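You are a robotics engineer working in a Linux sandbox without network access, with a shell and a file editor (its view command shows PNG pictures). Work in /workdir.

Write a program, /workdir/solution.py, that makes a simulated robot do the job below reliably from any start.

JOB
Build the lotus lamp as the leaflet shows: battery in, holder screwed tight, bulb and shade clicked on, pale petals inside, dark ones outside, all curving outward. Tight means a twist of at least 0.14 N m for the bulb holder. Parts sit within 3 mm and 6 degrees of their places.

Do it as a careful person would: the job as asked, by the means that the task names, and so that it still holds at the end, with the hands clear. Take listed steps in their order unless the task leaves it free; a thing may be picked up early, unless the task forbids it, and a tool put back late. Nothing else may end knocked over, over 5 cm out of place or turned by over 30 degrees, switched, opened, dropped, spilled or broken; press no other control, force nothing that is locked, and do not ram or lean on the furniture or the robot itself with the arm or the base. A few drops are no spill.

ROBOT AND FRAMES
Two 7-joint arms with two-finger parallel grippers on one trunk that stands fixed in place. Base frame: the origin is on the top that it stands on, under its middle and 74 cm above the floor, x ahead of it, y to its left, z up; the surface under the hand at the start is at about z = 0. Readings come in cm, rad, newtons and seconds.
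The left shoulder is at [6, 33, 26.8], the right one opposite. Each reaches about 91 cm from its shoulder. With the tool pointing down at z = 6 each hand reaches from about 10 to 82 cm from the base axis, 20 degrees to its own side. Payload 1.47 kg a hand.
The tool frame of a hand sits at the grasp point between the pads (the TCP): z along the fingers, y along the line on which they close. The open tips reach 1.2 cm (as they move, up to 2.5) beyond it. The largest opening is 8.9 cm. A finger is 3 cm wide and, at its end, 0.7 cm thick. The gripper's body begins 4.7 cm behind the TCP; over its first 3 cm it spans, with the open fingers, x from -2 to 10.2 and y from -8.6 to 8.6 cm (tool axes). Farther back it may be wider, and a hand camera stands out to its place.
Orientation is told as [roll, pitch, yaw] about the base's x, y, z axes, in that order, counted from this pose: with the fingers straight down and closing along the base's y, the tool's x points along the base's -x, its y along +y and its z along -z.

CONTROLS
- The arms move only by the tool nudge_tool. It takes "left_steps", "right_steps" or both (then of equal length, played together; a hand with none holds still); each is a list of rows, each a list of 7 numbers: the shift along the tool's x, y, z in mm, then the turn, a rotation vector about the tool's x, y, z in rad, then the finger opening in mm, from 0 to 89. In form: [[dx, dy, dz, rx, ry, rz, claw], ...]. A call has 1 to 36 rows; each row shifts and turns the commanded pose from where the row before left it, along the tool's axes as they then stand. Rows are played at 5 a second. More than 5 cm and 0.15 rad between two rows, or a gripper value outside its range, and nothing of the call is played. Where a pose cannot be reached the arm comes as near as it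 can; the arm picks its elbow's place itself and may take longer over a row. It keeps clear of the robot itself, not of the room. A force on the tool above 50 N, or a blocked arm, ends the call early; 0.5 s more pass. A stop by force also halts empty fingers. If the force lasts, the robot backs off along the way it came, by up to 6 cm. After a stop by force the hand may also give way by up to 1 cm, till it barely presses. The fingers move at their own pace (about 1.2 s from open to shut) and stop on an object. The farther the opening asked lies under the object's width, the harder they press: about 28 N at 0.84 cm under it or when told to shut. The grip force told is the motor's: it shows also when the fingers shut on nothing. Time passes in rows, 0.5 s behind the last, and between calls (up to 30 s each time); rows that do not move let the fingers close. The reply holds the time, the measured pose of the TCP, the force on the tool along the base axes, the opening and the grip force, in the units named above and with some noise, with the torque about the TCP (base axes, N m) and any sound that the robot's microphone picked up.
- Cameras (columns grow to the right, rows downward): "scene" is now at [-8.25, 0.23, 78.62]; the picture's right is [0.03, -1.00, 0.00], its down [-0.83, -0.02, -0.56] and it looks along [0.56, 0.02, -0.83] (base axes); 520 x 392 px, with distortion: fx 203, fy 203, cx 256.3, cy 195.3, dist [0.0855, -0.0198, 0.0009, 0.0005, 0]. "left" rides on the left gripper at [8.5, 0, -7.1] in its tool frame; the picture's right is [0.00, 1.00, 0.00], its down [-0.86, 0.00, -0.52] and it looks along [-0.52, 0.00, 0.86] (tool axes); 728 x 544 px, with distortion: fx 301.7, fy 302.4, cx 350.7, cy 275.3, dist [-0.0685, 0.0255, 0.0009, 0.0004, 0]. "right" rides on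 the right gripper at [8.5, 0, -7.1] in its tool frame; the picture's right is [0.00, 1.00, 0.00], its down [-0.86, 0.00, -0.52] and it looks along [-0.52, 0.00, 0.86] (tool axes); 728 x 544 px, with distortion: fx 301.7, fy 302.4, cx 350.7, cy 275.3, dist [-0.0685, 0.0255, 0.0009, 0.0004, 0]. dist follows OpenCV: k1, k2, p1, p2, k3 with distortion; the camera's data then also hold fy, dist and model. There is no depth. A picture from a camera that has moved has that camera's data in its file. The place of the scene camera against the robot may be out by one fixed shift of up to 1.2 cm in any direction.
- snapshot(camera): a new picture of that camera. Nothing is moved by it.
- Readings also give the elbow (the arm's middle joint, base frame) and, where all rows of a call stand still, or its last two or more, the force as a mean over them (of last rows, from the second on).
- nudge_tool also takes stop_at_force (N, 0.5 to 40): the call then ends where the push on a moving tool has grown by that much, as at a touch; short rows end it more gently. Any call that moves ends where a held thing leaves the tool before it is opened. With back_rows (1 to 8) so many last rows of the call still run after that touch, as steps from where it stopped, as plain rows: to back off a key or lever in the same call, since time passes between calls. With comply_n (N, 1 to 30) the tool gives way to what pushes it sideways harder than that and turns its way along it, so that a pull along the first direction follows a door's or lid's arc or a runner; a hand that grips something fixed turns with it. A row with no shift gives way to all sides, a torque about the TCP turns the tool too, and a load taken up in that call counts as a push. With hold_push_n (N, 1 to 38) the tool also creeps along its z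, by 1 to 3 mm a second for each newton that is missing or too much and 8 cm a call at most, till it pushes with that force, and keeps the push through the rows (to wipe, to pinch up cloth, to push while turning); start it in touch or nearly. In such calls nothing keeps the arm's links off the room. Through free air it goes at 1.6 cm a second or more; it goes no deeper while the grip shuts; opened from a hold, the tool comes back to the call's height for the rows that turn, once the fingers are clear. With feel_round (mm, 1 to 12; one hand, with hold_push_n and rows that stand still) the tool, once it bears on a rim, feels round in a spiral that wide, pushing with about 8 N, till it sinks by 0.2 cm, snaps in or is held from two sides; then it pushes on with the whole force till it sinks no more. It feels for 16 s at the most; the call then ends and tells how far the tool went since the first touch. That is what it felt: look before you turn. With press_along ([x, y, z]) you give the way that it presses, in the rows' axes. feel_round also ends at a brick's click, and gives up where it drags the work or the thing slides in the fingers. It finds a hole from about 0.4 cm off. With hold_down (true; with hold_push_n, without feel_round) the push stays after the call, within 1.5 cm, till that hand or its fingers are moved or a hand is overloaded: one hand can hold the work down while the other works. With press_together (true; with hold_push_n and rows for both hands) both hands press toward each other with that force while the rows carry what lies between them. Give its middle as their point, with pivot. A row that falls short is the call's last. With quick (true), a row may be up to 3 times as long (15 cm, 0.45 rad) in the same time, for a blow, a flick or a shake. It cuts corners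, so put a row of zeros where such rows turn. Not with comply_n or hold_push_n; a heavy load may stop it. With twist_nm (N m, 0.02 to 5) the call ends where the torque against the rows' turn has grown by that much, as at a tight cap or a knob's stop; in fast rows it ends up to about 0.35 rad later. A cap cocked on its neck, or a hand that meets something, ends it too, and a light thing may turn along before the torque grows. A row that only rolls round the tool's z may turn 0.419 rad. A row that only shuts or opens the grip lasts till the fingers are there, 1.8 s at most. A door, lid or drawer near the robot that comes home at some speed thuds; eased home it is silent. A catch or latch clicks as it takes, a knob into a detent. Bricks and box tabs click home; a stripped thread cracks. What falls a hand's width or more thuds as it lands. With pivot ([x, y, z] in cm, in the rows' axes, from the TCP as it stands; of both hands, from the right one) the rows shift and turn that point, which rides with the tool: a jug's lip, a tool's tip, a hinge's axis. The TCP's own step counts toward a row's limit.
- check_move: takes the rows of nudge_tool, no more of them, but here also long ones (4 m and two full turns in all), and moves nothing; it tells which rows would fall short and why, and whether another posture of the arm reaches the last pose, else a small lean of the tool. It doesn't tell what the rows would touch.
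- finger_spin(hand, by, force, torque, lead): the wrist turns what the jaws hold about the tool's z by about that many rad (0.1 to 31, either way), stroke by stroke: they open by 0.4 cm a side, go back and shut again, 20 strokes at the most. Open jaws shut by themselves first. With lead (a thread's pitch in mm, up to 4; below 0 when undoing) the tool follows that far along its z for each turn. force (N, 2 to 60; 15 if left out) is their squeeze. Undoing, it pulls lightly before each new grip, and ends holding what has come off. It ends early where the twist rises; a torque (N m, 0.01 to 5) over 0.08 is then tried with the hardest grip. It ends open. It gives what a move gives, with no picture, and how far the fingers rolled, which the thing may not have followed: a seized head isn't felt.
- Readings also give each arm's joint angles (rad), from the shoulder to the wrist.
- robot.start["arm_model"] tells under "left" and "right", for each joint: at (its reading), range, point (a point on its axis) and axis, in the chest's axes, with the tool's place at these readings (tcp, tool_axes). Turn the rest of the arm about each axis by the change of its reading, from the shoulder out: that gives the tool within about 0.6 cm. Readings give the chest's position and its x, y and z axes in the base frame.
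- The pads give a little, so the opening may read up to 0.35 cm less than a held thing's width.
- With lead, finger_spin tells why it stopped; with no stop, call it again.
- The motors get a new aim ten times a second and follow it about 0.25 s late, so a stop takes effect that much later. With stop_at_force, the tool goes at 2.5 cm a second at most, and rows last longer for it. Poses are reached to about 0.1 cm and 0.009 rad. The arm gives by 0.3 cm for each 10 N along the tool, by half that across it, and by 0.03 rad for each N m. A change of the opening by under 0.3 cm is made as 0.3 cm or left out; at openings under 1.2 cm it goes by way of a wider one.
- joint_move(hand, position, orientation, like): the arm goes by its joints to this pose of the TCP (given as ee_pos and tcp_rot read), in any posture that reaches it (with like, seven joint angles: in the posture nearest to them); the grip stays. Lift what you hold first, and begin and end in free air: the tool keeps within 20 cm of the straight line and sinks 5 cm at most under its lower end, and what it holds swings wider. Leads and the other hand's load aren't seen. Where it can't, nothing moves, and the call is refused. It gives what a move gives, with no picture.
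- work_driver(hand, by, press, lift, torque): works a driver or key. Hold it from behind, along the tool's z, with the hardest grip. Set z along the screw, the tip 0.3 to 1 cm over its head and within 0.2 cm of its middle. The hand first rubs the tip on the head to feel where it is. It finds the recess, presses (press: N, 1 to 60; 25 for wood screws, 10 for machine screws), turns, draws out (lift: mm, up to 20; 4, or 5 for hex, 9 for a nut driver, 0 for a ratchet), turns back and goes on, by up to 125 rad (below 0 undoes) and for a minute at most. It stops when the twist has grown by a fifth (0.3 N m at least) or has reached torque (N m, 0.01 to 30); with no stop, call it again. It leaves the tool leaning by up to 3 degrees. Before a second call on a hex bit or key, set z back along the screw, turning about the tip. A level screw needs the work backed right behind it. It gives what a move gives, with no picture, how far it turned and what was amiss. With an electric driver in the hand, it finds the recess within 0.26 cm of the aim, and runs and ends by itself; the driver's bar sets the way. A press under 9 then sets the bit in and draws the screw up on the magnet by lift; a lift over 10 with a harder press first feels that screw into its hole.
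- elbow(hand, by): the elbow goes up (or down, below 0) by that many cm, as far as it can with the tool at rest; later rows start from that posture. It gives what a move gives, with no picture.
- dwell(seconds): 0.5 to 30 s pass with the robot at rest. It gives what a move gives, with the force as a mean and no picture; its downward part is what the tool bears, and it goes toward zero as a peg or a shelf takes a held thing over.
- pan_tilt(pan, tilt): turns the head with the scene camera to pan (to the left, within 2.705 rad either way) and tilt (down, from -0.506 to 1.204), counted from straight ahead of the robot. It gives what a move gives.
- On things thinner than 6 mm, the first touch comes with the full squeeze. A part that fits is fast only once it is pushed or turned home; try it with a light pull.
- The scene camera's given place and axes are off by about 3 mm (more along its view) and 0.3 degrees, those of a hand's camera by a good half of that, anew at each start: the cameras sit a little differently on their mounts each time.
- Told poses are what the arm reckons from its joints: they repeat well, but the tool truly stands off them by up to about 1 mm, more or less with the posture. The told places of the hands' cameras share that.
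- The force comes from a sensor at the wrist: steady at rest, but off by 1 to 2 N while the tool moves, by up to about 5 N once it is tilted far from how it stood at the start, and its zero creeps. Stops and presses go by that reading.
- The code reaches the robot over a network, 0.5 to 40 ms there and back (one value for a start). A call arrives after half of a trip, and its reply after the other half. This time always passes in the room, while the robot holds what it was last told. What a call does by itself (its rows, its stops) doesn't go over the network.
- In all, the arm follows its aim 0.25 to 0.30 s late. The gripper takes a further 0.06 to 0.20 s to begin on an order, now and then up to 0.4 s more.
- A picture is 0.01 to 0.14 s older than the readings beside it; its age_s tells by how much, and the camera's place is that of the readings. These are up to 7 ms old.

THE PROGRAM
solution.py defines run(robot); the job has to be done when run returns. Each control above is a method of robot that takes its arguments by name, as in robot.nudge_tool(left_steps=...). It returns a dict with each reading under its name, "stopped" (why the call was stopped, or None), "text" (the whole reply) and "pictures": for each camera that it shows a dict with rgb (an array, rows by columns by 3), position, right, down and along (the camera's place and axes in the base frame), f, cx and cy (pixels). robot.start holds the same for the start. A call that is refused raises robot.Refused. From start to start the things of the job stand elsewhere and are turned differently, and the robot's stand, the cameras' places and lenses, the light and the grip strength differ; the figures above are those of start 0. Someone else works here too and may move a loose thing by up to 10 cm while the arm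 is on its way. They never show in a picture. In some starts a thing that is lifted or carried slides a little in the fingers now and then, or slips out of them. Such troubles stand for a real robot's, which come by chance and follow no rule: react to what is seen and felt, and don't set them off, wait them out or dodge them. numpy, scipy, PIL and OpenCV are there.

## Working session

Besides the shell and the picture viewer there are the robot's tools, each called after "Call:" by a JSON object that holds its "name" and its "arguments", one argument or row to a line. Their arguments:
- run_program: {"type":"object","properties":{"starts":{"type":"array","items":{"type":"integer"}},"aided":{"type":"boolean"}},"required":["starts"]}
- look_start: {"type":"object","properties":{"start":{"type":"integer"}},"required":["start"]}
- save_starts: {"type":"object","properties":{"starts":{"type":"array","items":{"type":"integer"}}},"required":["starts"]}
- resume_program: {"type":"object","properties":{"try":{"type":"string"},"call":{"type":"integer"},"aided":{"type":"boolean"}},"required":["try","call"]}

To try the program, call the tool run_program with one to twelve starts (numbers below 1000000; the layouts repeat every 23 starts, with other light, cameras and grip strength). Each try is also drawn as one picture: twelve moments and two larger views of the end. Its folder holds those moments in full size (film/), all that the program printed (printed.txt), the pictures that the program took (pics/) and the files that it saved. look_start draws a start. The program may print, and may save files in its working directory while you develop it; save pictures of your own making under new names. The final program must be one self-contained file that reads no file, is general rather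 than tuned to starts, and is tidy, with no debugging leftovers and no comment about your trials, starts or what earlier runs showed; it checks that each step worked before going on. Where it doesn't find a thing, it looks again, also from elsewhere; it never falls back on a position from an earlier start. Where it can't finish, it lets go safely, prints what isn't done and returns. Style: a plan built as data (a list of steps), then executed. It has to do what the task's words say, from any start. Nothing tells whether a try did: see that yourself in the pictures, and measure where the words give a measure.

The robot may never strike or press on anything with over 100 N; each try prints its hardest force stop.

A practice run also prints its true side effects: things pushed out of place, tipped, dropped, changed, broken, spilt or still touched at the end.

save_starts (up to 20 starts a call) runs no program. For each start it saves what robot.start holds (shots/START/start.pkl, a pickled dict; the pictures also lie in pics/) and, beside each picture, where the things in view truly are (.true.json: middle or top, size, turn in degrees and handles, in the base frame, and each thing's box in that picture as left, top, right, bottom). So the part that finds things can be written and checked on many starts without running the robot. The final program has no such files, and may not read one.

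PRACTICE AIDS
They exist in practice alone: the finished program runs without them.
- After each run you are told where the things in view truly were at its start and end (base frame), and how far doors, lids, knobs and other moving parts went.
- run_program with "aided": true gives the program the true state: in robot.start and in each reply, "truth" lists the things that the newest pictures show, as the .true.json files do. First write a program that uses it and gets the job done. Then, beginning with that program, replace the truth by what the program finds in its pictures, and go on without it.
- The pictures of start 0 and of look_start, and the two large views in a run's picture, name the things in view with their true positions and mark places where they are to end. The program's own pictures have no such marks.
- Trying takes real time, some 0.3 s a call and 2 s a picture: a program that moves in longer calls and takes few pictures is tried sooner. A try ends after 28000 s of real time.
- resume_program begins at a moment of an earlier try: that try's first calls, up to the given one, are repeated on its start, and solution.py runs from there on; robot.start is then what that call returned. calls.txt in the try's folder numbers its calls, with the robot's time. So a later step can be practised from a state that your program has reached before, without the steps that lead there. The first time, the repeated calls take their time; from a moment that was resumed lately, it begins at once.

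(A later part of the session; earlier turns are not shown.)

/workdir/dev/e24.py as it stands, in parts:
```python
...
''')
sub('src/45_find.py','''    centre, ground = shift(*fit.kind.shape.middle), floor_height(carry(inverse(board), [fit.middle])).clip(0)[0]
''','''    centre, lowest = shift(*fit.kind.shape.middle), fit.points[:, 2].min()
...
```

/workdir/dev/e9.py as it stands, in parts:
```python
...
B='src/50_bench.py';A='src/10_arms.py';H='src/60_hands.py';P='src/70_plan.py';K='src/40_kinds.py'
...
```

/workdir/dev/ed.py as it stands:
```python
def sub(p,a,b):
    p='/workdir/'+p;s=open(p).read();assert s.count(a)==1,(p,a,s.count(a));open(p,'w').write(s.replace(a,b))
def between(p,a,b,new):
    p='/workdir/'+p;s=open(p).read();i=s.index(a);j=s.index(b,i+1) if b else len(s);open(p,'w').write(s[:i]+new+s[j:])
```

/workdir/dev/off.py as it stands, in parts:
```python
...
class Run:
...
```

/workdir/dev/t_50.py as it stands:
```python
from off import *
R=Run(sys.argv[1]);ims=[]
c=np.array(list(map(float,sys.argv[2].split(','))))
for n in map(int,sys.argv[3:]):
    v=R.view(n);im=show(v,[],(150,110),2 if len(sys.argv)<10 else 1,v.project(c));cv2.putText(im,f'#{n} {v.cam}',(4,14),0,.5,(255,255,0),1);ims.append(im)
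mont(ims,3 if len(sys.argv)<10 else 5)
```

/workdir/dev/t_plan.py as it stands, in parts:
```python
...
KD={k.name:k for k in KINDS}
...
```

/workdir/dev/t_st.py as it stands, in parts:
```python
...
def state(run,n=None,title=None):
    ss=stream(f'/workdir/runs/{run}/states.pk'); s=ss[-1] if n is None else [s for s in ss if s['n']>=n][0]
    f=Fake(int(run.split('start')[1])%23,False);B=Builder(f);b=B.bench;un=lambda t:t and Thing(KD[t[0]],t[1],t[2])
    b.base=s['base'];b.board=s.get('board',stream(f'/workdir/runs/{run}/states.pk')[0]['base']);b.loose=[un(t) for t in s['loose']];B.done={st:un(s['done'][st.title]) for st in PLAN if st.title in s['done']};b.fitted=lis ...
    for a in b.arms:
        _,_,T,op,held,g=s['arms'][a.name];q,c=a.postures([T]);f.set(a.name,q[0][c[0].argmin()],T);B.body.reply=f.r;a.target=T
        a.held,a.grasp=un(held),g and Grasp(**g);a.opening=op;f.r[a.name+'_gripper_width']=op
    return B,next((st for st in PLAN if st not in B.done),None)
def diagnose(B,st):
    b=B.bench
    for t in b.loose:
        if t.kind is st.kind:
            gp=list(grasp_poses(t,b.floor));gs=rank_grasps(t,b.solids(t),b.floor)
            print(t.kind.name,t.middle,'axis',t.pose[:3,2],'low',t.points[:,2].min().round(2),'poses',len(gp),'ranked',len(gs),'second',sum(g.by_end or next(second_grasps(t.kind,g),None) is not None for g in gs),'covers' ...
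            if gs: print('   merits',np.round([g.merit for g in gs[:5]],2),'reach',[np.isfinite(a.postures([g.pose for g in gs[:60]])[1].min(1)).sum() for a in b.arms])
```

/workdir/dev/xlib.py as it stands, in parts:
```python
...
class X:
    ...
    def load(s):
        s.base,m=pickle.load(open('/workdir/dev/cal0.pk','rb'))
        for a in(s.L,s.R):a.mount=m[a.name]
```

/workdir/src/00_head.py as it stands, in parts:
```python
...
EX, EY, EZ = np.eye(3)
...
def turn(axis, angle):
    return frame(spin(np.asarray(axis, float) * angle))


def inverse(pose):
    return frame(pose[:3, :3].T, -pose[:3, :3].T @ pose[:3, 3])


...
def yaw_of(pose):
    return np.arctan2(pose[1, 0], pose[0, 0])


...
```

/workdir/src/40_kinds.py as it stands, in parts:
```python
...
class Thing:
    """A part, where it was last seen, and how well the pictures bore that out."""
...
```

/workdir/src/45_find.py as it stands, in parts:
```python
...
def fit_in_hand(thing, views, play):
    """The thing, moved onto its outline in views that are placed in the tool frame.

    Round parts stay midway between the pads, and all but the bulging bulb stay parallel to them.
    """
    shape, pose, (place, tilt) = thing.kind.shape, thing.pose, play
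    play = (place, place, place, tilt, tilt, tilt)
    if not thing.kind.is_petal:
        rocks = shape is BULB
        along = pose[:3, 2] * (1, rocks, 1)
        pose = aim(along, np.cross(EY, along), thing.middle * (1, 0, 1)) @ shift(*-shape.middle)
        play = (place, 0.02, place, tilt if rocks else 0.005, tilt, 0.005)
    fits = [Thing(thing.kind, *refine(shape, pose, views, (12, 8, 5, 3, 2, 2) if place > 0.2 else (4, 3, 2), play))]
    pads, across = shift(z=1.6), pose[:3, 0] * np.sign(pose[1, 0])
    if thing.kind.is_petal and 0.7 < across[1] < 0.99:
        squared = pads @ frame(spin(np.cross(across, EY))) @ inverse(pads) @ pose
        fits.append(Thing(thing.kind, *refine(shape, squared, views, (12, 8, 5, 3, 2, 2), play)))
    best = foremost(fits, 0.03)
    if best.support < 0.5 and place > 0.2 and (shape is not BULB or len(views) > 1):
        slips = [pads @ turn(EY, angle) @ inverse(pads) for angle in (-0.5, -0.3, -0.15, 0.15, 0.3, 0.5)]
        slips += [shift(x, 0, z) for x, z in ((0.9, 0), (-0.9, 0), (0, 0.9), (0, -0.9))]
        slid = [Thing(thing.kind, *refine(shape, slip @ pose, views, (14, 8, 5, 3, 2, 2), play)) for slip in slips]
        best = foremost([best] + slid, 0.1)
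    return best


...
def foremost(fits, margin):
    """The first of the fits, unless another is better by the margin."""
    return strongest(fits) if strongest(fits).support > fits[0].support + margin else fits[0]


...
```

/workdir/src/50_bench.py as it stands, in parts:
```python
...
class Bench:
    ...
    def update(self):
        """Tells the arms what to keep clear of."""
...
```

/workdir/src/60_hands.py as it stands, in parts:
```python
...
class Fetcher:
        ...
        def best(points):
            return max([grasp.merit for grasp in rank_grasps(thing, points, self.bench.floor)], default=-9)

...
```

```bash
cd /workdir/dev; cat t_st.py | head -40; grep -E "snap" ../runs/045_start249/log.txt | awk '{print $1}' | tr '\n' ' ' | tail -c 420; python3 t_50.py 045_start249 57,39,0.5 1043 1058 1073 1088 2>&1 | tail -3
```

```text
"""load a logged state into the fake robot"""
src=open('/workdir/dev/t_plan.py').read().split("V='v'")[0]; exec(src); V=True; G=[]
def state(run,n=None,title=None):
    ss=stream(f'/workdir/runs/{run}/states.pk'); s=ss[-1] if n is None else [s for s in ss if s['n']>=n][0]
    f=Fake(int(run.split('start')[1])%23,False);B=Builder(f);b=B.bench;un=lambda t:t and Thing(KD[t[0]],t[1],t[2])
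    b.base=s['base'];b.board=s.get('board',stream(f'/workdir/runs/{run}/states.pk')[0]['base']);b.loose=[un(t) for t in s['loose']];B.done={st:un(s['done'][st.title]) for st in PLAN if st.title in s['done']};b.fitted=list(B.done.values());b.surveyed=b.fresh=True;b.update()
    for a in b.arms:
        _,_,T,op,held,g=s['arms'][a.name];q,c=a.postures([T]);f.set(a.name,q[0][c[0].argmin()],T);B.body.reply=f.r;a.target=T
        a.held,a.grasp=un(held),g and Grasp(**g);a.opening=op;f.r[a.name+'_gripper_width']=op
    return B,next((st for st in PLAN if st not in B.done),None)
def diagnose(B,st):
    b=B.bench
    for t in b.loose:
        if t.kind is st.kind:
            gp=list(grasp_poses(t,b.floor));gs=rank_grasps(t,b.solids(t),b.floor)
            print(t.kind.name,t.middle,'axis',t.pose[:3,2],'low',t.points[:,2].min().round(2),'poses',len(gp),'ranked',len(gs),'second',sum(g.by_end or next(second_grasps(t.kind,g),None) is not None for g in gs),'covers',len(covering(t,b.loose)))
            if gs: print('   merits',np.round([g.merit for g in gs[:5]],2),'reach',[np.isfinite(a.postures([g.pose for g in gs[:60]])[1].min(1)).sum() for a in b.arms])
#898 #907 #910 #913 #920 #923 #930 #931 #936 #938 #940 #943 #945 #954 #957 #960 #967 #970 #977 #978 #981 #983 #993 #997 #1000 #1008 #1011 #1018 #1019 #1022 #1024 #1033 #1043 #1045 #1047 #1049 #1058 #1060 #1062 #1064 #1073 #1075 #1077 #1079 #1089 #1091 #1093 #1095 #1098 #1100 #1103 #1105 #1107 #1109 #1111 #1113 #1115 #1118 #1120 #1123 #1125 #1127 #1129 #1131 #1133 #1135 #1138 #1146 #1150 #1157 #1158 #1166 #1168 #1176     def view(s,n): return mkview(s.run,s.m[n])
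                                       ~~~^^^
KeyError: 1088
```

```bash
cd /workdir/dev; python3 t_50.py 045_start249 57,39,0.5 1043 1058 1073 1089 1138 2>&1 | tail -3; cat > t_53.py <<'E'
exec(open('t_st.py').read())
run=sys.argv[1];B,st=state(run,int(sys.argv[2]));R=Run(run)
diagnose(B,st)
for t in R.things:
    if t['tag']=='stock' and int(sys.argv[2])<t['n']<int(sys.argv[3]):
        B.bench.loose=[Thing(KD[a],T,s) for a,T,s in t['loose']];B.bench.update();print(t['n']);diagnose(B,st)
E
python3 t_53.py 045_start249 1033 1140
```

```text
dark petal [58.06 37.15  1.33] axis [ 0.83 -0.33  0.45] low -0.04 poses 0 ranked 0 second 0 covers 0
1049
dark petal [56.61 40.19  0.74] axis [0.9  0.22 0.38] low -0.33 poses 0 ranked 0 second 0 covers 0
1064
dark petal [58.42 39.04  1.01] axis [0.92 0.1  0.39] low -0.28 poses 0 ranked 0 second 0 covers 0
1079
dark petal [57.12 40.31  0.8 ] axis [0.89 0.27 0.37] low -0.25 poses 0 ranked 0 second 0 covers 0
1095
dark petal [55.   40.38  0.89] axis [0.93 0.02 0.38] low -0.24 poses 6 ranked 12 second 12 covers 0
   merits [1.53 1.38 1.33 1.18 1.17] reach [np.int64(12), np.int64(0)]
1133
dark petal [55.01 40.56  0.87] axis [0.93 0.02 0.38] low -0.22 poses 6 ranked 12 second 12 covers 0
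   merits [1.4  1.25 1.2  1.13 1.05] reach [np.int64(12), np.int64(0)]
```

View /workdir/v/a.png

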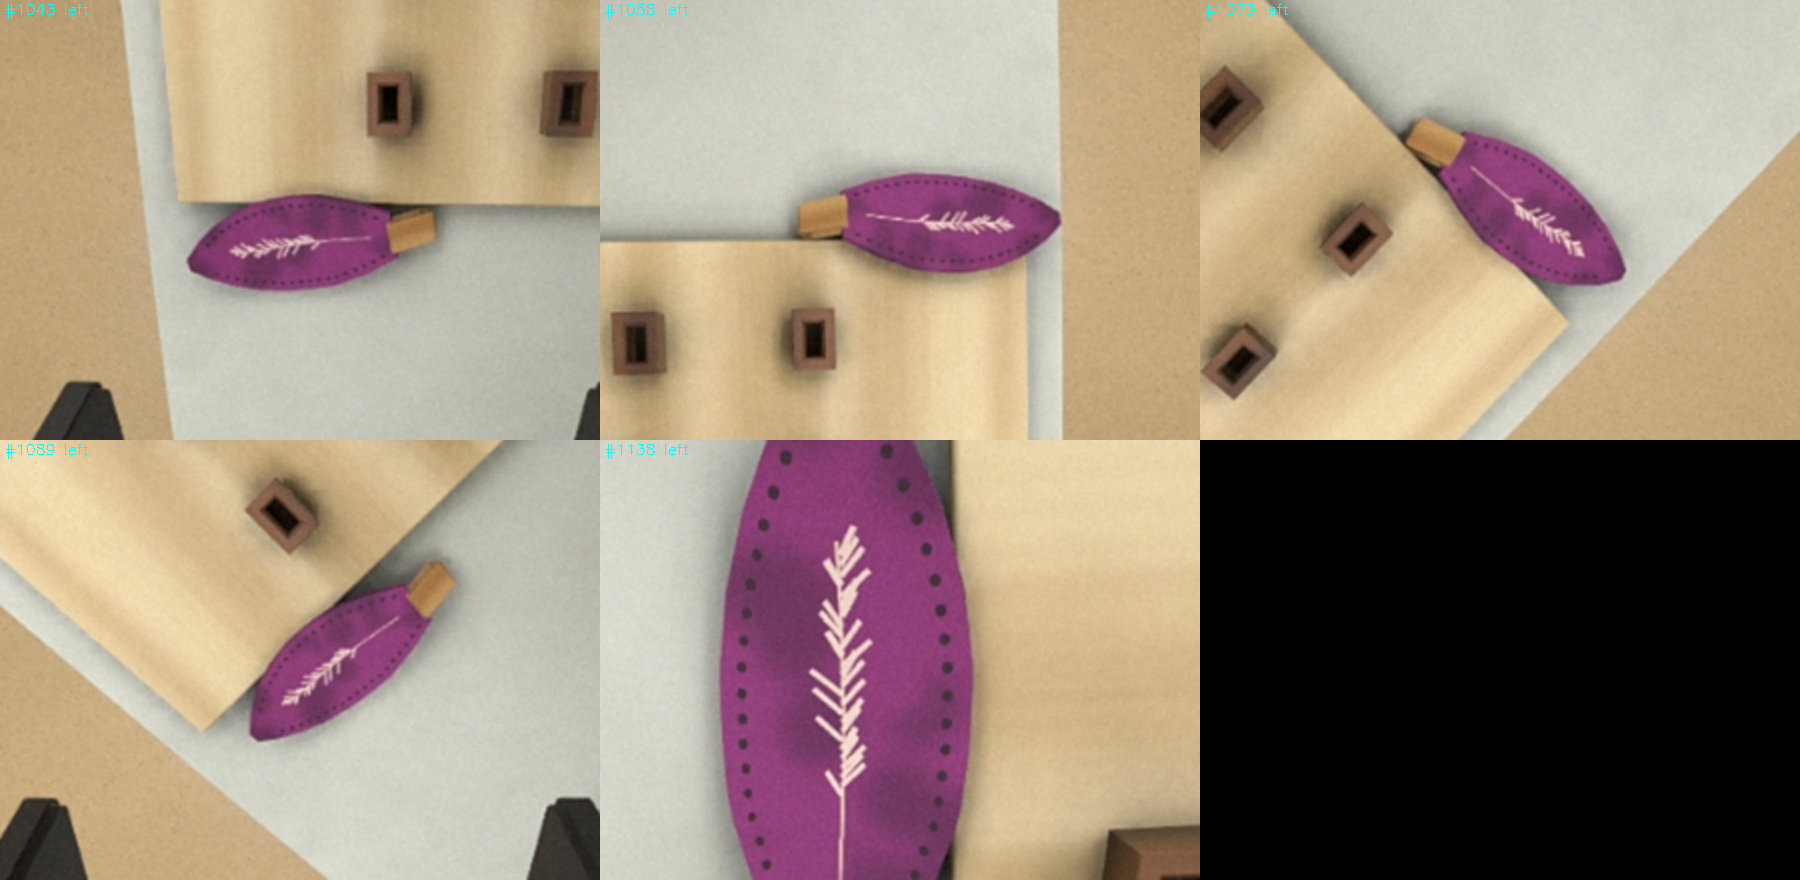

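```bash
cd /workdir/runs; awk '/holder screwed tight/{p=1} /bulb clicked on/{p=0} p' 045_start250/log.txt | sed -E 's/ q\[[^]]*\]//g; s/ T-?[0-9.]+ / /' | grep -E "RES" | cut -c1-170 | head -50; cd ../dev; python3 t_53.py 045_start250 88 170; grep -E "snap" ../runs/045_start250/log.txt | awk '{print $1}' | tr '\n' ' ' | cut -c1-400
```

```text
RES ==== holder screwed tight t141.0 n88 cpu47
RES drag holder [ 51.79 -16.52   3.16] n88
RES dragged False
RES !!!! Missing no holder can be grasped 
RES   best_of s0.55 fill0.77 d[0. 0. 0.] r[ 0. -0.  0.] 
RES   best_of s0.22 fill0.55 d[-1.42  0.28  2.79] r[11. 12. -1.] 
RES   best_of s0.18 fill0.63 d[-1.   -0.82  2.17] r[-2. -4. -0.] 
RES   best_of s0.16 fill0.47 d[ 0.39  0.15 -2.18] r[-12.   8.  -0.] 
RES   best_of s0.16 fill0.52 d[ 0.34 -0.11 -1.52] r[ 23. -27.   3.] 
RES   best_of s0.13 fill0.68 d[-0.09  0.08  1.29] r[-3. 26.  1.] 
RES   best_of s0.11 fill0.72 d[-0.05 -0.07  1.06] r[-1. 39.  0.] 
RES   best_of s0.15 fill0.73 d[ 0.78 -0.22 -0.27] r[-2. 18.  1.] 
RES   best_of s0.13 fill0.63 d[0.12 0.02 0.13] r[ 5. 25. -1.] 
RES   best_of s0.22 fill0.56 d[-0.93  0.73  2.23] r[4. 1. 0.] 
RES   best_of s0.55 fill0.77 d[-0.    0.   -0.24] r[0. 0. 0.] 
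RES   best_of s0.35 fill0.76 d[0.02 0.5  0.12] r[-3. -1. -0.] 
RES   best_of s0.55 fill0.77 d[-0.    0.   -0.24] r[  1. -19.   0.] 
RES   best_of s0.55 fill0.77 d[ 0.    0.   -0.24] r[20.  0. -0.] 
RES   best_of s0.55 fill0.77 d[ 0.    0.   -0.24] r[ 1. 19.  1.] 
RES   best_of s0.35 fill0.77 d[-0.    0.01 -1.02] r[-0.  0. -0.] 
RES   best_of s0.24 fill0.76 d[ 0.04  0.72 -0.61] r[ 3. -1. -0.] 
RES   best_of s0.35 fill0.77 d[-0.    0.01 -1.02] r[ -1. -19.  -0.] 
RES   best_of s0.35 fill0.77 d[-0.    0.01 -1.01] r[-20.   0.   1.] 
RES   best_of s0.35 fill0.77 d[ 0.    0.01 -1.01] r[-1. 19. -0.] 
RES   best_of s0.55 fill0.77 d[ 0.   -0.01  1.8 ] r[ 0. -0.  0.] 
RES   best_of s0.35 fill0.77 d[ 0.   -0.    1.02] r[ 0.  0. -0.] 
RES   best_of s0.55 fill0.77 d[ 0.  -0.   0.9] r[ 0. -0.  0.] 
RES   best_of s0.35 fill0.77 d[0.   0.   0.12] r[ 0.  0. -0.] 
RES   best_of s0.55 fill0.77 d[0. 0. 0.] r[ 0. -0.  0.] 
RES   best_of s0.35 fill0.77 d[ 0.    0.01 -0.78] r[ 0.  0. -0.] 
RES   best_of s0.55 fill0.77 d[ 0.    0.01 -0.9 ] r[ 0. -0.  0.] 
RES   best_of s0.35 fill0.77 d[ 0.    0.02 -1.67] r[ 0.  0. -0.] 
RES   best_of s0.55 fill0.77 d[-0.    0.01 -1.79] r[ 0. -0.  0.] 
RES   best_of s0.35 fill0.77 d[-0.    0.02 -2.57] r[ 0.  0. -0.] 
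RES   best_of s0.35 fill0.76 d[0.02 0.5  0.36] r[-3. -1. -0.] 
RES   best_of s0.55 fill0.77 d[0. 0. 0.] r[  0. -19.   0.] 
RES   best_of s0.55 fill0.77 d[0. 0. 0.] r[19.  0. -0.] 
RES   best_of s0.55 fill0.77 d[0. 0. 0.] r[ 0. 19.  0.] 
RES   best_of s0.55 fill0.77 d[ 0.   -0.02  1.8 ] r[ 0. -0.  0.] 
RES   best_of s0.35 fill0.77 d[-0.   -0.01  1.02] r[ 0.  0. -0.] 
RES   best_of s0.55 fill0.77 d[-0.   -0.01  0.9 ] r[ 0. -0.  0.] 
RES   best_of s0.35 fill0.77 d[-0.    0.    0.12] r[ 0.  0. -0.] 
RES   best_of s0.55 fill0.77 d[0. 0. 0.] r[ 0. -0.  0.] 
RES   best_of s0.35 fill0.77 d[-0.    0.01 -0.78] r[ 0.  0. -0.] 
RES   best_of s0.55 fill0.77 d[-0.    0.01 -0.9 ] r[ 0. -0.  0.] 
RES   best_of s0.35 fill0.77 d[-0.    0.02 -1.67] r[ 0.  0. -0.] 
RES   best_of s0.55 fill0.77 d[-0.    0.02 -1.79] r[ 0. -0.  0.] 
RES   best_of s0.35 fill0.77 d[-0.    0.03 -2.57] r[ 0.  0. -0.] 
RES   best_of s0.34 fill0.76 d[0.03 0.51 0.37] r[-3. -2. -0.] 
RES   best_of s0.55 fill0.77 d[-0.  0.  0.] r[  0. -19.   0.] 
holder [ 51.79 -16.52   3.16] axis [ 0.01 -0.01  1.  ] low 1.18 poses 30 ranked 60 second 60 covers 0
   merits [2.12 2.12 2.12 2.12 2.12] reach [np.int64(40), np.int64(60)]
106
holder [ 51.88 -16.58   3.24] axis [-0.01 -0.01  1.  ] low 1.27 poses 30 ranked 60 second 60 covers 0
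   merits [2.12 2.12 2.12 2.12 2.12] reach [np.int64(40), np.int64(60)]
124
holder [ 51.88 -16.58   3.18] axis [ 0. -0.  1.] low 1.21 poses 30 ranked 60 second 60 covers 0
   merits [2.12 2.12 2.12 2.12 2.12] reach [np.int64(40), np.int64(60)]
142
holder [ 51.9  -16.65   3.17] axis [ 0. -0.  1.] low 1.21 poses 30 ranked 60 second 60 covers 0
   merits [2.12 2.12 2.12 2.12 2.12] reach [np.int64(40), np.int64(60)]
#5 #7 #9 #13 #15 #17 #19 #21 #24 #26 #28 #30 #32 #34 #36 #39 #41 #44 #46 #48 #50 #52 #54 #58 #61 #67 #69 #71 #80 RES #92 #94 #96 #98 #100 #102 #104 #106 #110 #112 #114 #116 #118 #120 #122 #124 #128 #130 #132 #134 #136 #138 #140 #142 #148 #151 #153 #156 #158 #160 #162 #164 #167 #169 #171 #173 #175 #177 #179 #181 #185 #188 #195 #197 #224 RES #235 #238 #250 #252 #254 #256 #258 #261 #268 #271 #278 #27
```

```bash
cd /workdir/runs; grep -v best_of 045_start250/log.txt | awk '/^#76 /{p=1} /^#186 /{p=0} p' | grep -v snap | sed -E 's/ T-?[0-9.]+ / /; s/ F\[[^]]*\]//' | cut -c1-170 | awk 'NR<30 || NR>62'
```

```text
#76 t123.7 nudge R [43.97, -3.13, 8.12] [0.0, -0.297, 1.372] w2.96 g26.9 q[-0.8   1.62  1.66  2.26 -1.57  1.37 -3.06] {'hold_push_n': 8, 'feel_round': 4, 'press_along': [
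RES   lowered [ 0.09 -0.17  0.62] w2.96
#77 t124.6 nudge R [43.97, -3.13, 8.12] [0.0, -0.297, 1.372] w4.16 g0.0 q[-0.8   1.62  1.66  2.26 -1.57  1.37 -3.06]  
#78 t126.2 nudge R [43.65, -4.55, 12.83] [0.0, -0.297, 1.372] w4.16 g0.2 q[-0.79  1.75  1.85  2.27 -1.56  1.6  -3.06]  
#79 t127.5 nudge R [43.62, -4.56, 16.96] [-0.002, -0.3, 1.373] w8.88 g0.0 q[-0.76  1.7   1.94  2.23 -1.48  1.65 -3.05]  
RES base moved [0.05 0.01 0.  ] [-0. -0. -0.] 
#81 t128.8 nudge R [43.97, -3.08, 12.23] [-0.002, -0.004, 1.372] w8.88 g0.0 q[-0.53  1.56  1.82  2.03 -1.45  1.79 -3.  ]  
#82 t130.8 nudge R [43.93, -3.07, 12.21] [-0.002, -0.004, 1.374] w0.0 g22.1 q[-0.53  1.56  1.82  2.03 -1.45  1.79 -3.  ]  
#83 t135.2 nudge R [43.96, -3.09, 8.72] [-0.002, -0.004, 1.374] w0.0 g22.8 q[-0.55  1.58  1.75  2.06 -1.5   1.73 -3.  ] {'stop_at_force': 4} stopped in row 19 (right hand
RES   feel short0.80
#84 t136.2 nudge R [43.96, -3.09, 8.72] [-0.002, -0.004, 1.374] w0.0 g21.6 q[-0.55  1.58  1.75  2.06 -1.5   1.73 -3.  ]  
#85 t137.1 nudge R [43.96, -3.08, 8.72] [-0.002, -0.004, 1.374] w0.0 g22.3 q[-0.55  1.58  1.75  2.06 -1.5   1.73 -3.  ]  
RES   bear [ 0.01 -0.04  0.8 ]
#86 t138.4 nudge R [43.91, -3.11, 9.78] [-0.002, -0.004, 1.374] w0.0 g23.2 q[-0.55  1.57  1.76  2.05 -1.48  1.74 -3.  ]  
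#87 t139.4 nudge R [43.92, -3.01, 14.1] [0.0, -0.002, 1.374] w0.0 g22.5 q[-0.52  1.52  1.85  2.01 -1.4   1.8  -3.  ]  
#88 t141.0 nudge R [43.92, -3.01, 14.07] [0.0, -0.002, 1.374] w4.92 g0.1 q[-0.52  1.52  1.85  2.01 -1.4   1.79 -3.  ]  
RES ==== holder screwed tight t141.0 n88 cpu47
RES drag holder [ 51.79 -16.52   3.16] n88
RES dragged False
holder screwed tight: no holder can be grasped
RES !!!! Missing no holder can be grasped 
#89 t172.9 nudge R [43.94, -3.09, 22.04] [0.0, -0.002, 1.374] w4.92 g0.0 q[-0.48  1.4   1.97  1.89 -1.27  1.89 -3.02]  
#90 t181.1 joint L [27.84, 12.57, 31.95] [-0.059, 0.272, -2.489] w8.88 g0.0 q[ 1.3  -0.6  -0.24  2.3  -0.39  1.54  1.8 ]  
#91 t183.1 joint L [31.77, 2.53, 23.91] [-0.065, 0.265, -2.491] w8.88 g0.0 q[ 1.3  -0.18 -0.27  2.2  -0.32  1.24  1.82]  
#93 t184.7 nudge L [31.77, 18.54, 23.9] [-0.063, 0.265, -2.491] w8.88 g0.0 q[ 1.14 -0.67 -0.35  2.57 -0.5   1.31  1.68]  
#95 t186.9 nudge L [31.79, 32.52, 23.89] [-0.065, 0.267, -2.491] w8.88 g0.1 q[ 0.92 -1.07 -0.49  2.72 -0.7   1.47  1.41]  
#97 t188.3 nudge L [42.7, 26.41, 23.53] [-0.007, 0.335, -2.475] w8.88 g0.0 q[ 1.1  -0.61 -0.66  2.49 -0.76  1.14  1.5 ]  
#99 t189.9 nudge L [41.44, 13.97, 23.48] [-0.001, 0.339, 3.14] w8.88 g0.2 q[ 1.37 -0.57 -0.71  2.49 -0.73  0.95  1.09]  
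#101 t192.3 nudge L [53.34, 9.29, 23.09] [-0.054, 0.413, 2.496] w8.88 g0.1 q[ 1.91 -0.33 -1.4   2.22 -0.54  0.61  0.21]  
#143 t392.9 nudge L [40.0, 38.07, 27.98] [0.002, 0.003, -1.887] w8.88 g0.0 q[ 1.18 -0.95 -0.91  2.27 -0.7   1.58  1.78]  
RES drag holder [ 51.9  -16.65   3.17] n143
RES dragged False
holder screwed tight: no holder can be grasped
RES !!!! Missing no holder can be grasped 
#144 t424.3 nudge R [43.94, -3.12, 42.18] [0.005, 0.002, 1.372] w4.92 g0.0 q[ 0.03  1.3   2.5   1.26 -1.52  2.52 -3.06]  right hand out of reach, approached as far as the
#145 t428.2 joint R [28.12, 1.26, 39.72] [-0.236, -0.974, -0.395] w4.92 g0.1 q[ 0.18  0.1   1.37  1.75 -0.9   1.99 -1.15]  
#146 t431.8 joint R [31.45, -22.76, 20.97] [0.061, 0.256, 2.534] w4.92 g0.1 q[ 0.65 -0.74 -0.06  2.74 -0.33  1.13  1.36]  
#147 t433.1 nudge R [31.46, -22.77, 20.98] [0.061, 0.256, 2.533] w8.88 g0.0 q[ 0.64 -0.74 -0.06  2.74 -0.33  1.13  1.36]  
#149 t436.3 joint R [54.95, -23.24, 47.4] [-1.117, 0.369, 2.456] w8.88 g0.1 q[ 0.54 -0.53 -0.39  2.28  0.86  0.49 -0.04]  
#150 t438.9 joint R [31.39, -36.72, 20.99] [0.059, 0.258, 2.531] w8.88 g0.1 q[ 1.21 -0.59 -0.77  2.51  2.41 -1.13 -1.66]  
#152 t440.5 nudge R [41.28, -34.01, 20.47] [0.002, 0.333, 3.14] w8.88 g0.1 q[ 1.52 -0.62 -1.09  2.34  2.27 -0.96 -2.25]  
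#154 t441.8 joint R [42.38, -27.95, 34.92] [0.003, 0.34, -2.803] w8.88 g0.1 q[ 1.85 -0.74 -1.    1.9   2.35 -1.39 -2.55]  
#155 t442.9 joint R [42.5, -21.5, 20.47] [-0.003, 0.339, -2.473] w8.88 g0.0 q[ 2.04 -0.87 -1.22  2.23  2.14 -1.09 -2.56]  
#157 t444.5 nudge R [42.5, -4.49, 20.42] [-0.003, 0.337, -2.477] w8.88 g0.1 q[ 2.75 -0.73 -1.56  1.92  2.12 -1.08 -2.28]  
#159 t445.9 nudge R [53.42, -13.51, 20.07] [0.065, 0.41, -2.449] w8.88 g0.0 q[ 2.56 -0.85 -1.6   1.81  2.   -1.07 -2.58]  
#161 t447.6 nudge R [52.22, -26.05, 19.97] [0.0, 0.44, -3.141] w8.88 g0.1 q[ 2.21 -0.58 -1.6   2.04  2.08 -0.93 -2.04]  
#163 t449.1 nudge R [53.27, -36.68, 20.0] [-0.063, 0.422, 2.494] w8.88 g0.0 q[ 2.21 -0.51 -1.81  1.94  2.13 -0.99 -1.66]  
#165 t450.8 nudge R [39.93, -37.94, 27.94] [-0.002, 0.005, 2.002] w8.88 g0.0 q[ 1.72 -0.45 -1.48  1.86  2.68 -1.35 -1.64]  
#166 t453.3 joint L [31.77, 0.63, 20.99] [-0.059, 0.26, -2.491] w8.88 g0.0 q[ 1.37 -0.11 -0.34  2.2  -0.31  1.15  1.84]  
#168 t455.5 nudge L [31.75, 16.42, 21.0] [-0.068, 0.258, -2.496] w8.88 g0.0 q[ 1.2  -0.59 -0.39  2.59 -0.51  1.21  1.74]  
#170 t456.9 nudge L [31.73, 30.47, 20.98] [-0.065, 0.257, -2.496] w8.88 g0.0 q[ 0.95 -1.02 -0.52  2.78 -0.72  1.37  1.48]  
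#172 t458.3 nudge L [42.62, 24.42, 20.48] [-0.009, 0.342, -2.471] w8.88 g0.1 q[ 1.13 -0.52 -0.68  2.53 -0.76  1.04  1.57]  
#174 t460.7 nudge L [41.48, 12.0, 20.45] [-0.002, 0.337, 3.138] w8.88 g0.0 q[ 1.4  -0.46 -0.75  2.51 -0.73  0.83  1.13]  
#176 t462.1 nudge L [52.41, 3.95, 19.92] [0.0, 0.436, -3.14] w8.88 g0.0 q[ 1.48  0.12 -0.88  2.17 -0.3   0.56  0.85]  
#178 t463.7 nudge L [53.59, 16.55, 20.11] [0.068, 0.419, -2.443] w8.88 g0.0 q[ 1.42 -0.   -0.98  2.21 -0.53  0.75  1.48]  
#180 t465.1 nudge L [53.6, 30.52, 20.06] [0.068, 0.419, -2.447] w8.88 g0.0 q[ 1.31 -0.31 -1.12  2.35 -0.85  0.76  1.42]  
RES stock [43.02 -3.03] [0, 1, 1, 1, 8, 8] cpu418 mem250
#182 t496.8 nudge L [40.03, 37.97, 28.02] [0.007, 0.002, -1.887] w8.88 g0.0 q[ 0.96 -0.77 -0.82  2.3  -0.54  1.44  1.63]  
RES pick right holder [ 51.79 -16.53   3.1 ] w4.8/6.2 at[-0.    0.    3.89] tilt0.00 m2.12 endTrue
#183 t500.0 joint R [64.21, -39.83, 50.08] [-1.047, 0.764, 2.034] w8.88 g0.1 q[ 0.19 -0.25 -0.24  2.09  0.78  0.14 -0.14]  
#184 t502.2 joint R [51.71, -16.48, 16.06] [0.003, -0.003, -3.14] w8.88 g0.1 q[ 1.42  0.3  -1.13  2.07  0.32  0.97  0.11]  
RES   pick s0.60 fill0.81 d[-0.07  0.04 -0.26] r[-0.  0.  0.] 
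RES   pick s0.66 fill0.34 d[-0.07 -0.   -1.08] r[-0.  0. -0.] 
```

```bash
cd /workdir/runs; grep -v best_of 045_start250/log.txt | awk '/^#51 /{p=1} /^#77 /{p=0} p' | grep -v snap | sed -E 's/ T-?[0-9.]+ / /' | cut -c1-200; cd ../dev; python3 - <<'E'
import pickle
s=pickle.load(open('/workdir/shots/1000/start.pkl','rb'))
print(s['arm_model']['right']['range'])
E
```

```text
#51 t56.1 nudge L [53.6, 18.49, 20.16] [0.07, 0.416, -2.445] F[-0.5, -0.1, 0.3] w8.88 g0.1 q[ 2.   -0.44 -1.46  2.19 -1.    1.02  1.75]  
#53 t57.5 nudge L [53.61, 32.52, 20.12] [0.072, 0.416, -2.447] F[-0.5, 0.2, 0.2] w8.88 g0.1 q[ 1.53 -0.65 -1.28  2.33 -1.15  1.01  1.55]  
RES stock [43.02 -3.03] [1, 1, 1, 1, 8, 8] cpu46 mem243
RES ==== battery in t57.5 n54 cpu46
#55 t89.4 nudge L [40.03, 38.04, 27.98] [0.006, 0.002, -1.879] F[0.3, 0.4, 0.2] w8.88 g0.1 q[ 1.12 -0.9  -0.89  2.28 -0.66  1.53  1.75]  
RES pick right battery [ 33.29 -26.52   2.59] w3.0/4.4 at[0.14 0.25 4.68] tilt0.31 m1.73 endTrue
#56 t92.4 joint R [64.9, -19.93, 46.29] [-1.044, 0.822, 2.604] F[0.3, 0.1, -0.2] w8.88 g0.1 q[ 1.29 -0.31 -0.98  2.05  0.98  0.21 -0.64]  
#57 t94.8 joint R [35.18, -23.43, 16.07] [-0.007, -0.303, -2.1] F[0.1, 0.3, -0.2] w8.88 g0.1 q[ 1.48 -0.47 -0.98  2.46 -0.52  1.31 -0.2 ]  
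RES   pick s0.69 fill0.81 d[-0.09 -0.09 -0.2 ] r[-0. -0.  0.] err[-0.1  -0.11 -0.2 ] dtilt1
#59 t96.4 nudge R [35.2, -23.41, 16.08] [-0.007, -0.305, -2.1] F[0.1, 0.2, 0.1] w4.4 g0.1 q[ 1.48 -0.47 -0.98  2.46 -0.52  1.31 -0.2 ]  
#60 t97.8 nudge R [33.98, -25.16, 9.72] [-0.009, -0.307, -2.1] F[0.0, 0.2, 0.1] w4.4 g0.0 q[ 1.49 -0.39 -1.1   2.6  -0.57  1.09 -0.2 ]  
RES   pick s0.69 fill0.75 d[-0.01 -0.05 -0.03] r[ 0. -0.  0.] err[-0.12 -0.16 -0.23] dtilt0
#62 t98.5 nudge R [33.8, -25.44, 8.69] [-0.003, -0.307, -2.103] F[0.2, 0.1, -0.2] w4.4 g0.0 q[ 1.5  -0.37 -1.12  2.62 -0.58  1.05 -0.2 ]  
#63 t101.5 nudge R [33.27, -26.37, 5.33] [-0.001, -0.307, -2.103] F[0.1, 0.1, 0.0] w4.4 g0.0 q[ 1.54 -0.25 -1.22  2.68 -0.56  0.88 -0.24] {'stop_at_force': 4} 
RES   feel short0.00 F[0.1 0.1 0. ]
#64 t103.4 nudge R [33.28, -26.37, 5.35] [-0.001, -0.307, -2.103] F[-0.1, 0.2, 0.3] w2.96 g26.9 q[ 1.54 -0.25 -1.22  2.68 -0.56  0.88 -0.24]  
RES   squeeze True w2.96/3.00 g26.9
#65 t105.3 nudge R [33.35, -26.31, 8.86] [0.0, -0.307, -2.103] F[0.1, 0.0, -0.9] w2.96 g27.0 q[ 1.45 -0.41 -1.09  2.65 -0.62  1.07 -0.19] {'stop_at_force': 7} 
#66 t107.3 nudge R [35.16, -23.47, 17.04] [-0.005, -0.305, -2.101] F[0.0, 0.0, -0.7] w2.96 g27.4 q[ 1.47 -0.48 -0.95  2.45 -0.52  1.34 -0.2 ]  
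RES upside_down False
RES bring n67
#68 t110.2 joint R [43.72, -3.02, 12.62] [-0.003, -0.3, -0.091] F[0.0, -0.1, -0.6] w2.96 g26.8 q[ 1.43  0.1  -0.7   2.34 -0.31  0.55 -2.06]  
RES   look_ahead.steady 1v s0.43 foot[ 0.02 -0.   -0.04] r[ 36.   0. 114.] err[ 0.26 -0.05 -0.23] dtilt-0
RES   look_ahead.steady 1v s0.54 foot[ 0.14 -0.   -0.21] r[ 36.   0. 114.] err[ 0.1  -0.04 -0.11] dtilt-0
RES base moved [-0.06  0.    0.  ] [-0.  0. -0.] 
#70 t115.2 nudge R [43.95, -3.3, 11.43] [0.002, -0.305, 1.372] F[0.0, 0.0, -0.5] w2.96 g27.7 q[-0.77  1.76  1.81  2.25 -1.6   1.57 -3.06]  right hand out of reach, approached as far as the arm can: ro
RES   look_ahead.steady 1v s0.39 foot[-0.02  0.   -0.05] r[ 0. -0. -0.] err[ 0.07  0.19 -0.17] dtilt0
RES   look_ahead.steady 1v s0.57 foot[ 0.14  0.01 -0.25] r[ 0. -0. -0.] err[ 0.02 -0.02 -0.02] dtilt0
RES base moved [ 0.   -0.01  0.  ] [-0. -0.  0.] 
#72 t116.2 nudge R [43.92, -3.3, 11.1] [0.002, -0.305, 1.372] F[0.1, 0.1, -0.5] w2.96 g27.4 q[-0.78  1.73  1.78  2.25 -1.58  1.53 -3.06]  
#73 t116.9 nudge R [43.92, -3.29, 11.1] [0.002, -0.305, 1.372] F[0.0, 0.1, -0.6] w2.96 g26.9 q[-0.78  1.73  1.78  2.25 -1.58  1.53 -3.06]  right hand out of reach, approached as far as the arm can: ro
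#74 t119.6 nudge R [43.95, -3.27, 9.58] [0.001, -0.309, 1.372] F[0.6, 2.7, 1.0] w2.96 g27.5 q[-0.8   1.65  1.71  2.26 -1.57  1.42 -3.06] {'stop_at_force': 4} stopped in row 11 (right hand): the force 
RES   feel short1.93 F[0.6 2.7 1. ]
#75 t120.6 nudge R [43.94, -3.27, 9.57] [0.001, -0.309, 1.372] F[0.4, 2.8, 3.4] w2.96 g27.4 q[-0.81  1.62  1.7   2.26 -1.55  1.39 -3.06]  
RES   bear [-0.09  0.05  1.92] F[0.4 2.8 3.4]
RES feel_round
#76 t123.7 nudge R [43.97, -3.13, 8.12] [0.0, -0.297, 1.372] F[0.1, 0.5, 0.6] w2.96 g26.9 q[-0.8   1.62  1.66  2.26 -1.57  1.37 -3.06] {'hold_push_n': 8, 'feel_round': 4, 'press_along': [0.30410615050
RES   lowered [ 0.09 -0.17  0.62] F[0.1 0.5 0.6] w2.96
[[-3.05433, 3.05433], [-2.02458, 2.05949], [-3.05433, 3.05433], [-0.05236, 3.15905], [-3.05433, 3.05433], [-1.65806, 3.10669], [-3.05433, 3.05433]]
```

```bash
cd /workdir/runs; python3 - <<'E'
import re,glob,numpy as np
for f in sorted(glob.glob('045_*/log.txt')):
    prev={};ev=[]
    for l in open(f):
        m=re.match(r'#(\d+) t\S+ (\w+) ([LR]) .* q\[([^]]*)\]',l)
        if not m: continue
        q=np.array(m[4].split(),float);h=m[3]
        if (q[0]<0.05 or abs(q[6])>3.03) and not (h in prev and (prev[h][0]<0.05 or abs(prev[h][6])>3.03)): ev.append(f'#{m[1]} {m[2]} {h} {prev.get(h)} -> {q}')
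        prev[h]=q
    print(f,*ev,sep='\n   ')
E
```

```text
045_start231/log.txt
   #162 nudge R [0.68 0.5  0.04 1.63 0.04 1.3  0.2 ] -> [ 1.87  0.34 -1.09  2.29  0.5   0.45  3.05]
045_start232/log.txt
045_start233/log.txt
   #438 nudge R [ 0.1  -0.27  0.03  2.54 -0.16  0.77  2.53] -> [ 0.04 -0.09  0.12  2.61 -0.42  0.54  2.79]
045_start235/log.txt
   #101 nudge R [ 0.92  0.15 -0.15  2.21 -0.4   0.76 -1.51] -> [-0.83  0.95  1.56  2.31 -1.23  0.9  -2.69]
045_start236/log.txt
   #65 nudge R [ 0.68  0.28  0.07  2.01 -0.03  0.85  2.36] -> [ 1.58  0.46 -0.91  2.01  0.48  0.88  3.05]
   #83 nudge R [ 1.54  0.52 -0.86  2.02  0.53  0.83  3.02] -> [ 1.64  0.45 -0.98  2.    0.47  0.92  3.06]
045_start239/log.txt
045_start240/log.txt
045_start241/log.txt
   #251 nudge L [ 0.78  0.1  -0.1   2.01  0.01  1.04 -0.63] -> [-0.25  0.25  0.99  2.09 -0.27  0.92 -3.04]
045_start244/log.txt
   #144 nudge R [0.67 0.5  0.05 1.64 0.04 1.3  0.2 ] -> [ 1.89  0.35 -1.11  2.3   0.51  0.44  3.05]
045_start245/log.txt
   #145 nudge R [ 0.81  0.18 -0.    2.2  -0.41  0.61 -1.94] -> [-0.6   1.69  1.8   2.13 -1.58  1.53 -3.06]
045_start249/log.txt
045_start250/log.txt
   #70 nudge R [ 1.43  0.1  -0.7   2.34 -0.31  0.55 -2.06] -> [-0.77  1.76  1.81  2.25 -1.6   1.57 -3.06]
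   #196 nudge R [ 1.57  0.3  -0.94  2.14  0.32  0.85 -0.05] -> [ 1.14  0.22 -0.48  2.15  0.14  0.8  -3.07]
   #343 nudge L [ 1.1   0.3  -0.37  1.98  0.14  0.87  3.01] -> [ 1.11  0.23 -0.38  1.92  0.1   1.    3.05]
   #384 nudge R [ 0.09 -0.14 -0.35  2.37  0.69  1.22 -2.18] -> [ 0.04 -0.16 -0.4   2.27  0.62  1.35 -2.15]
```

```bash
cd /workdir/dev; cat > e27.py <<'E'
from ed import sub
sub('src/45_find.py','''    shape, pose, (place, tilt) = thing.kind.shape, thing.pose, play
''','''    shape, pose, roll, (place, tilt) = thing.kind.shape, thing.pose, 0.0, play
''')
sub('src/45_find.py','''        play = (place, 0.02, place, tilt if rocks else 0.005, tilt, 0.005)
''','''        play, roll = (place, 0.02, place, tilt if rocks else 0.005, tilt, 0.005), yaw_of(inverse(pose) @ thing.pose)
''')
sub('src/45_find.py','''        best = foremost([best] + slid, 0.1)
    return best
''','''        best = foremost([best] + slid, 0.1)
    return Thing(thing.kind, best.pose @ turn(EZ, roll), best.support)
''')
E
python3 e27.py; cd ../runs; awk '/dark petal in socket 3/{p=1} /dark petal in socket 5/{p=0} p' 045_start241/log.txt | sed -E 's/ q\[[^]]*\]//g; s/ T-?[0-9.]+ / /' | grep -E "RES|stop_at_force': 4" | grep -v -E "best_of" | cut -c1-175 | head -75
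```

```text
RES ==== dark petal in socket 3 t994.3 n621 cpu137
RES pick left dark petal [54.28 42.15  1.61] w1.6/3.0 at[-0.   -2.12  0.69] tilt0.04 m1.83 endFalse
RES   pick s0.74 fill0.85 d[-0.06 -0.07 -0.03] r[1. 0. 0.] err[ 0.03 -0.03 -0.02] dtilt-0 dyaw0
RES   pick s0.81 fill0.85 d[ 0.09 -0.02 -0.05] r[4. 1. 2.] err[ 0.11 -0.06 -0.42] dtilt43 dyaw-180
RES !!!! Trouble the dark petal lies the other way round 
RES pick left dark petal [54.31 42.04  1.18] w1.7/3.1 at[ 0.19  1.77 -0.33] tilt0.00 m1.72 endFalse
RES   pick s0.76 fill0.85 d[ 0.01 -0.01 -0.  ] r[-1.  0. -0.] err[ 0.12 -0.07 -0.42] dtilt42 dyaw-180
RES   pick s0.78 fill0.85 d[-0.05 -0.01  0.  ] r[ 3. -2. -5.] err[ 0.06 -0.05 -0.08] dtilt-1 dyaw0
RES   pick s0.69 fill0.85 d[ 0.01  0.01 -0.01] r[-1.  0.  1.] err[ 0.13 -0.06 -0.43] dtilt42 dyaw-180
RES   pick s0.76 fill0.86 d[-0.03 -0.01  0.14] r[ 4. -2. -5.] err[ 0.1  -0.03  0.05] dtilt-2 dyaw0
#630 t1008.4 nudge L [60.65, 41.45, 3.49] [-0.019, 0.024, -0.102] F[-0.1, -1.1, 0.5] w3.08 g0.0 {'stop_at_force': 4} 
RES   feel short0.00 F[-0.1 -1.1  0.5]
RES   squeeze True w1.61/1.72 g10.4
RES hand_over
RES   hand_over.make_out 1v s0.56 foot[-0.06  0.59 -0.52] r[13. -4. -3.] err[-0.11  0.05 -0.36] dtilt44 dyaw-163
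RES   measure.make_out 1v s0.60 foot[ 0.38 -0.08 -0.69] r[ 1. -5.  1.] err[-0.11  0.07 -0.08] dtilt49 dyaw-163
RES   measure.make_out 1v s0.45 foot[-0.1  -0.27 -0.12] r[2. 0. 1.] err[ 0.08  0.31 -0.36] dtilt44 dyaw-162
RES   measure.make_out 2v s0.49 foot[-0.    0.07 -0.09] r[3. 0. 0.] err[-0.14  0.26 -0.29] dtilt44 dyaw-161
RES   measure.make_out 2v s0.47 foot[-0.31  0.1   0.51] r[3. 6. 0.] err[-0.15  0.29 -0.17] dtilt43 dyaw-160
RES   measure.make_out 2v s0.49 foot[0.1  0.33 0.01] r[ 2.  0. -1.] err[-0.14  0.28 -0.28] dtilt44 dyaw-160
#641 t1031.1 nudge R [44.32, 16.66, 24.3] [-0.789, 0.177, -2.826] F[-1.7, 3.6, -1.0] w2.13 g0.1 {'stop_at_force': 4} stopped in row 10 (right hand): the force on the tool chan
RES   feel short0.96 F[-1.7  3.6 -1. ]
RES   squeeze False w1.23/0.55 g27.9
RES !!!! Trouble the right hand missed the dark petal 
RES hand_over
RES   hand_over.make_out 1v s0.22 foot[ 0.36 -0.33  0.52] r[-0.  3.  1.] err[-0.46 -0.19  0.07] dtilt35 dyaw-178
RES   measure.make_out 1v s0.17 foot[ 0.29 -0.44  0.52] r[-1.  3.  1.] err[-0.46 -0.11  0.06] dtilt35 dyaw-179
RES   measure.make_out 1v s0.39 foot[-0.24 -0.23 -0.11] r[ 2. -2. -4.] err[ 0.03  0.19 -0.48] dtilt40 dyaw-175
RES   measure.make_out 2v s0.30 foot[-0.77 -0.42  0.36] r[11.  3. -1.] err[ 0.02  0.59 -0.73] dtilt33 dyaw-167
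RES   measure.make_out 2v s0.41 foot[ 0.19  0.19 -1.24] r[ -2. -13.  -7.] err[ 0.13 -0.29 -0.19] dtilt49 dyaw-179
RES   measure.make_out 2v s0.38 foot[ 0.14 -0.13  0.63] r[-4.  3. -1.] err[ 0.13 -0.2  -0.47] dtilt38 dyaw-178
RES   measure.make_out 1v s0.55 foot[ 0.08  0.14 -0.27] r[ 4. -2.  0.] err[ 0.12 -0.21 -0.14] dtilt50 dyaw-176
RES   measure.make_out 1v s0.46 foot[-0.11  0.15 -0.18] r[-5. -0. -2.] err[ 0.05 -0.17 -0.32] dtilt50 dyaw178
RES   measure.make_out 1v s0.39 foot[-0.36  0.    0.93] r[ 0.  5. -1.] err[ 0.25 -0.5  -0.57] dtilt44 dyaw-178
RES   measure.make_out 3v s0.38 foot[0.01 0.01 0.03] r[-2. -1. -1.] err[ 0.16 -0.39 -0.28] dtilt50 dyaw179
RES   measure.make_out 3v s0.39 foot[-0.04 -0.11  0.17] r[-6.  1. -1.] err[ 0.17 -0.38 -0.29] dtilt51 dyaw180
RES   measure.make_out 3v s0.40 foot[ 0.16 -0.1   0.06] r[ 3. -2.  1.] err[ 0.17 -0.39 -0.31] dtilt51 dyaw180
RES   measure.make_out 3v s0.37 foot[ 0.15 -0.02 -0.55] r[-3. -2.  0.] err[ 0.17 -0.35 -0.38] dtilt47 dyaw179
#656 t1054.7 nudge R [45.68, 14.27, 23.96] [-0.963, 0.157, -2.927] F[-2.1, 4.5, -1.1] w2.17 g0.1 {'stop_at_force': 4} stopped in row 8 (right hand): the force on the tool chan
RES   feel short1.84 F[-2.1  4.5 -1.1]
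RES !!!! Trouble the right hand missed the dark petal 
RES hand_over
RES   hand_over.make_out 1v s0.51 foot[ 0.23 -0.   -0.52] r[2. 0. 1.] err[ 0.15 -0.34  0.  ] dtilt51 dyaw-177
RES   measure.make_out 1v s0.54 foot[ 0.08  0.01 -0.15] r[ 2. -1.  0.] err[ 0.12 -0.29  0.08] dtilt51 dyaw-175
RES   measure.make_out 1v s0.43 foot[-0.3  -0.32  0.56] r[-3.  3.  3.] err[ 0.03 -0.51 -0.37] dtilt49 dyaw179
RES   measure.make_out 2v s0.38 foot[-0.16  0.02  0.26] r[-3.  2. -2.] err[ 0.19 -0.37 -0.2 ] dtilt50 dyaw-179
RES   measure.make_out 2v s0.38 foot[-0.23 -0.    0.4 ] r[-5.  3. -2.] err[ 0.18 -0.37 -0.18] dtilt50 dyaw-179
RES   measure.make_out 2v s0.39 foot[ 0.12  0.33 -0.3 ] r[-1. -1. -5.] err[ 0.19 -0.37 -0.22] dtilt50 dyaw-179
#664 t1068.4 nudge R [44.05, 17.48, 23.8] [0.972, -0.202, 0.145] F[-1.9, 4.2, -0.9] w2.17 g0.1 {'stop_at_force': 4} 
RES   feel short0.00 F[-1.9  4.2 -0.9]
RES   squeeze False w0.0/0.55 g22.7
RES !!!! Trouble the right hand missed the dark petal 
RES put_down {}
RES   feel short0.00 F[ 0.2 -1.   0.3]
RES stock [ 60.1  -12.02] [0, 0, 0, 0, 0, 7] cpu150 mem252
RES pick right dark petal [ 59.34 -11.83   1.41] w1.6/3.0 at[-0.   -2.34  0.79] tilt0.02 m1.44 endFalse
RES   pick s0.83 fill0.87 d[-0.01 -0.12 -0.  ] r[1. 0. 1.] err[ 0.02 -0.04 -0.19] dtilt-1 dyaw-0
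RES   pick s0.71 fill0.87 d[ 0.01  0.06 -0.13] r[5. 0. 1.] err[ 0.03  0.01 -0.66] dtilt44 dyaw180
RES   pick s0.82 fill0.88 d[-0.03 -0.01  0.1 ] r[-0.  0.  0.] err[-0.   -0.05 -0.09] dtilt-0 dyaw-0
RES   pick s0.66 fill0.87 d[ 0.01  0.09 -0.22] r[4. 0. 0.] err[ 0.01  0.03 -0.66] dtilt44 dyaw180
#691 t1109.3 nudge R [60.03, -5.24, 3.55] [0.005, 0.012, 1.468] F[-0.6, 0.4, -0.3] w2.97 g0.1 {'stop_at_force': 4} 
RES   feel short0.00 F[-0.6  0.4 -0.3]
RES   squeeze True w1.61/1.60 g16.2
RES hand_over
RES   hand_over.make_out 1v s0.77 foot[ 0.12  0.09 -0.09] r[-1. -0.  0.] err[ 0.03  0.04 -0.01] dtilt-1 dyaw-1
RES   measure.make_out 1v s0.77 foot[ 0.   -0.01 -0.01] r[-0. -0. -0.] err[ 0.03  0.04 -0.01] dtilt-1 dyaw-1
RES   measure.make_out 1v s0.80 foot[-0.14 -0.06 -0.17] r[ 1. -1.  0.] err[ 0.03 -0.12  0.01] dtilt0 dyaw-1
RES   measure.make_out 2v s0.75 foot[ 0.01 -0.01 -0.03] r[ 0. -0.  0.] err[ 0.04  0.05 -0.  ] dtilt-1 dyaw-0
RES   measure.make_out 2v s0.75 foot[ 0.01  0.   -0.03] r[ 1. -0.  0.] err[ 0.04  0.05 -0.  ] dtilt-1 dyaw-0
RES   measure.make_out 2v s0.75 foot[0.15 0.06 0.14] r[-0.  1. -0.] err[ 0.04  0.05 -0.  ] dtilt-1 dyaw-0
#701 t1126.6 nudge L [44.27, -12.87, 23.28] [1.026, -0.002, 3.131] F[-0.8, -0.7, 0.1] w2.17 g0.0 {'stop_at_force': 4} 
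RES   feel short0.00 F[-0.8 -0.7  0.1]
RES   squeeze True w0.53/0.55 g26.5
RES   measure.make_out 1v s0.75 foot[ 0.03 -0.11  0.02] r[ 0. -0. -1.] err[ 0.1   0.07 -0.08] dtilt0 dyaw1
RES   measure.make_out 1v s0.80 foot[-0.05 -0.06  0.02] r[1. 0. 1.] err[-0.    0.03  0.  ] dtilt-0 dyaw-0
```

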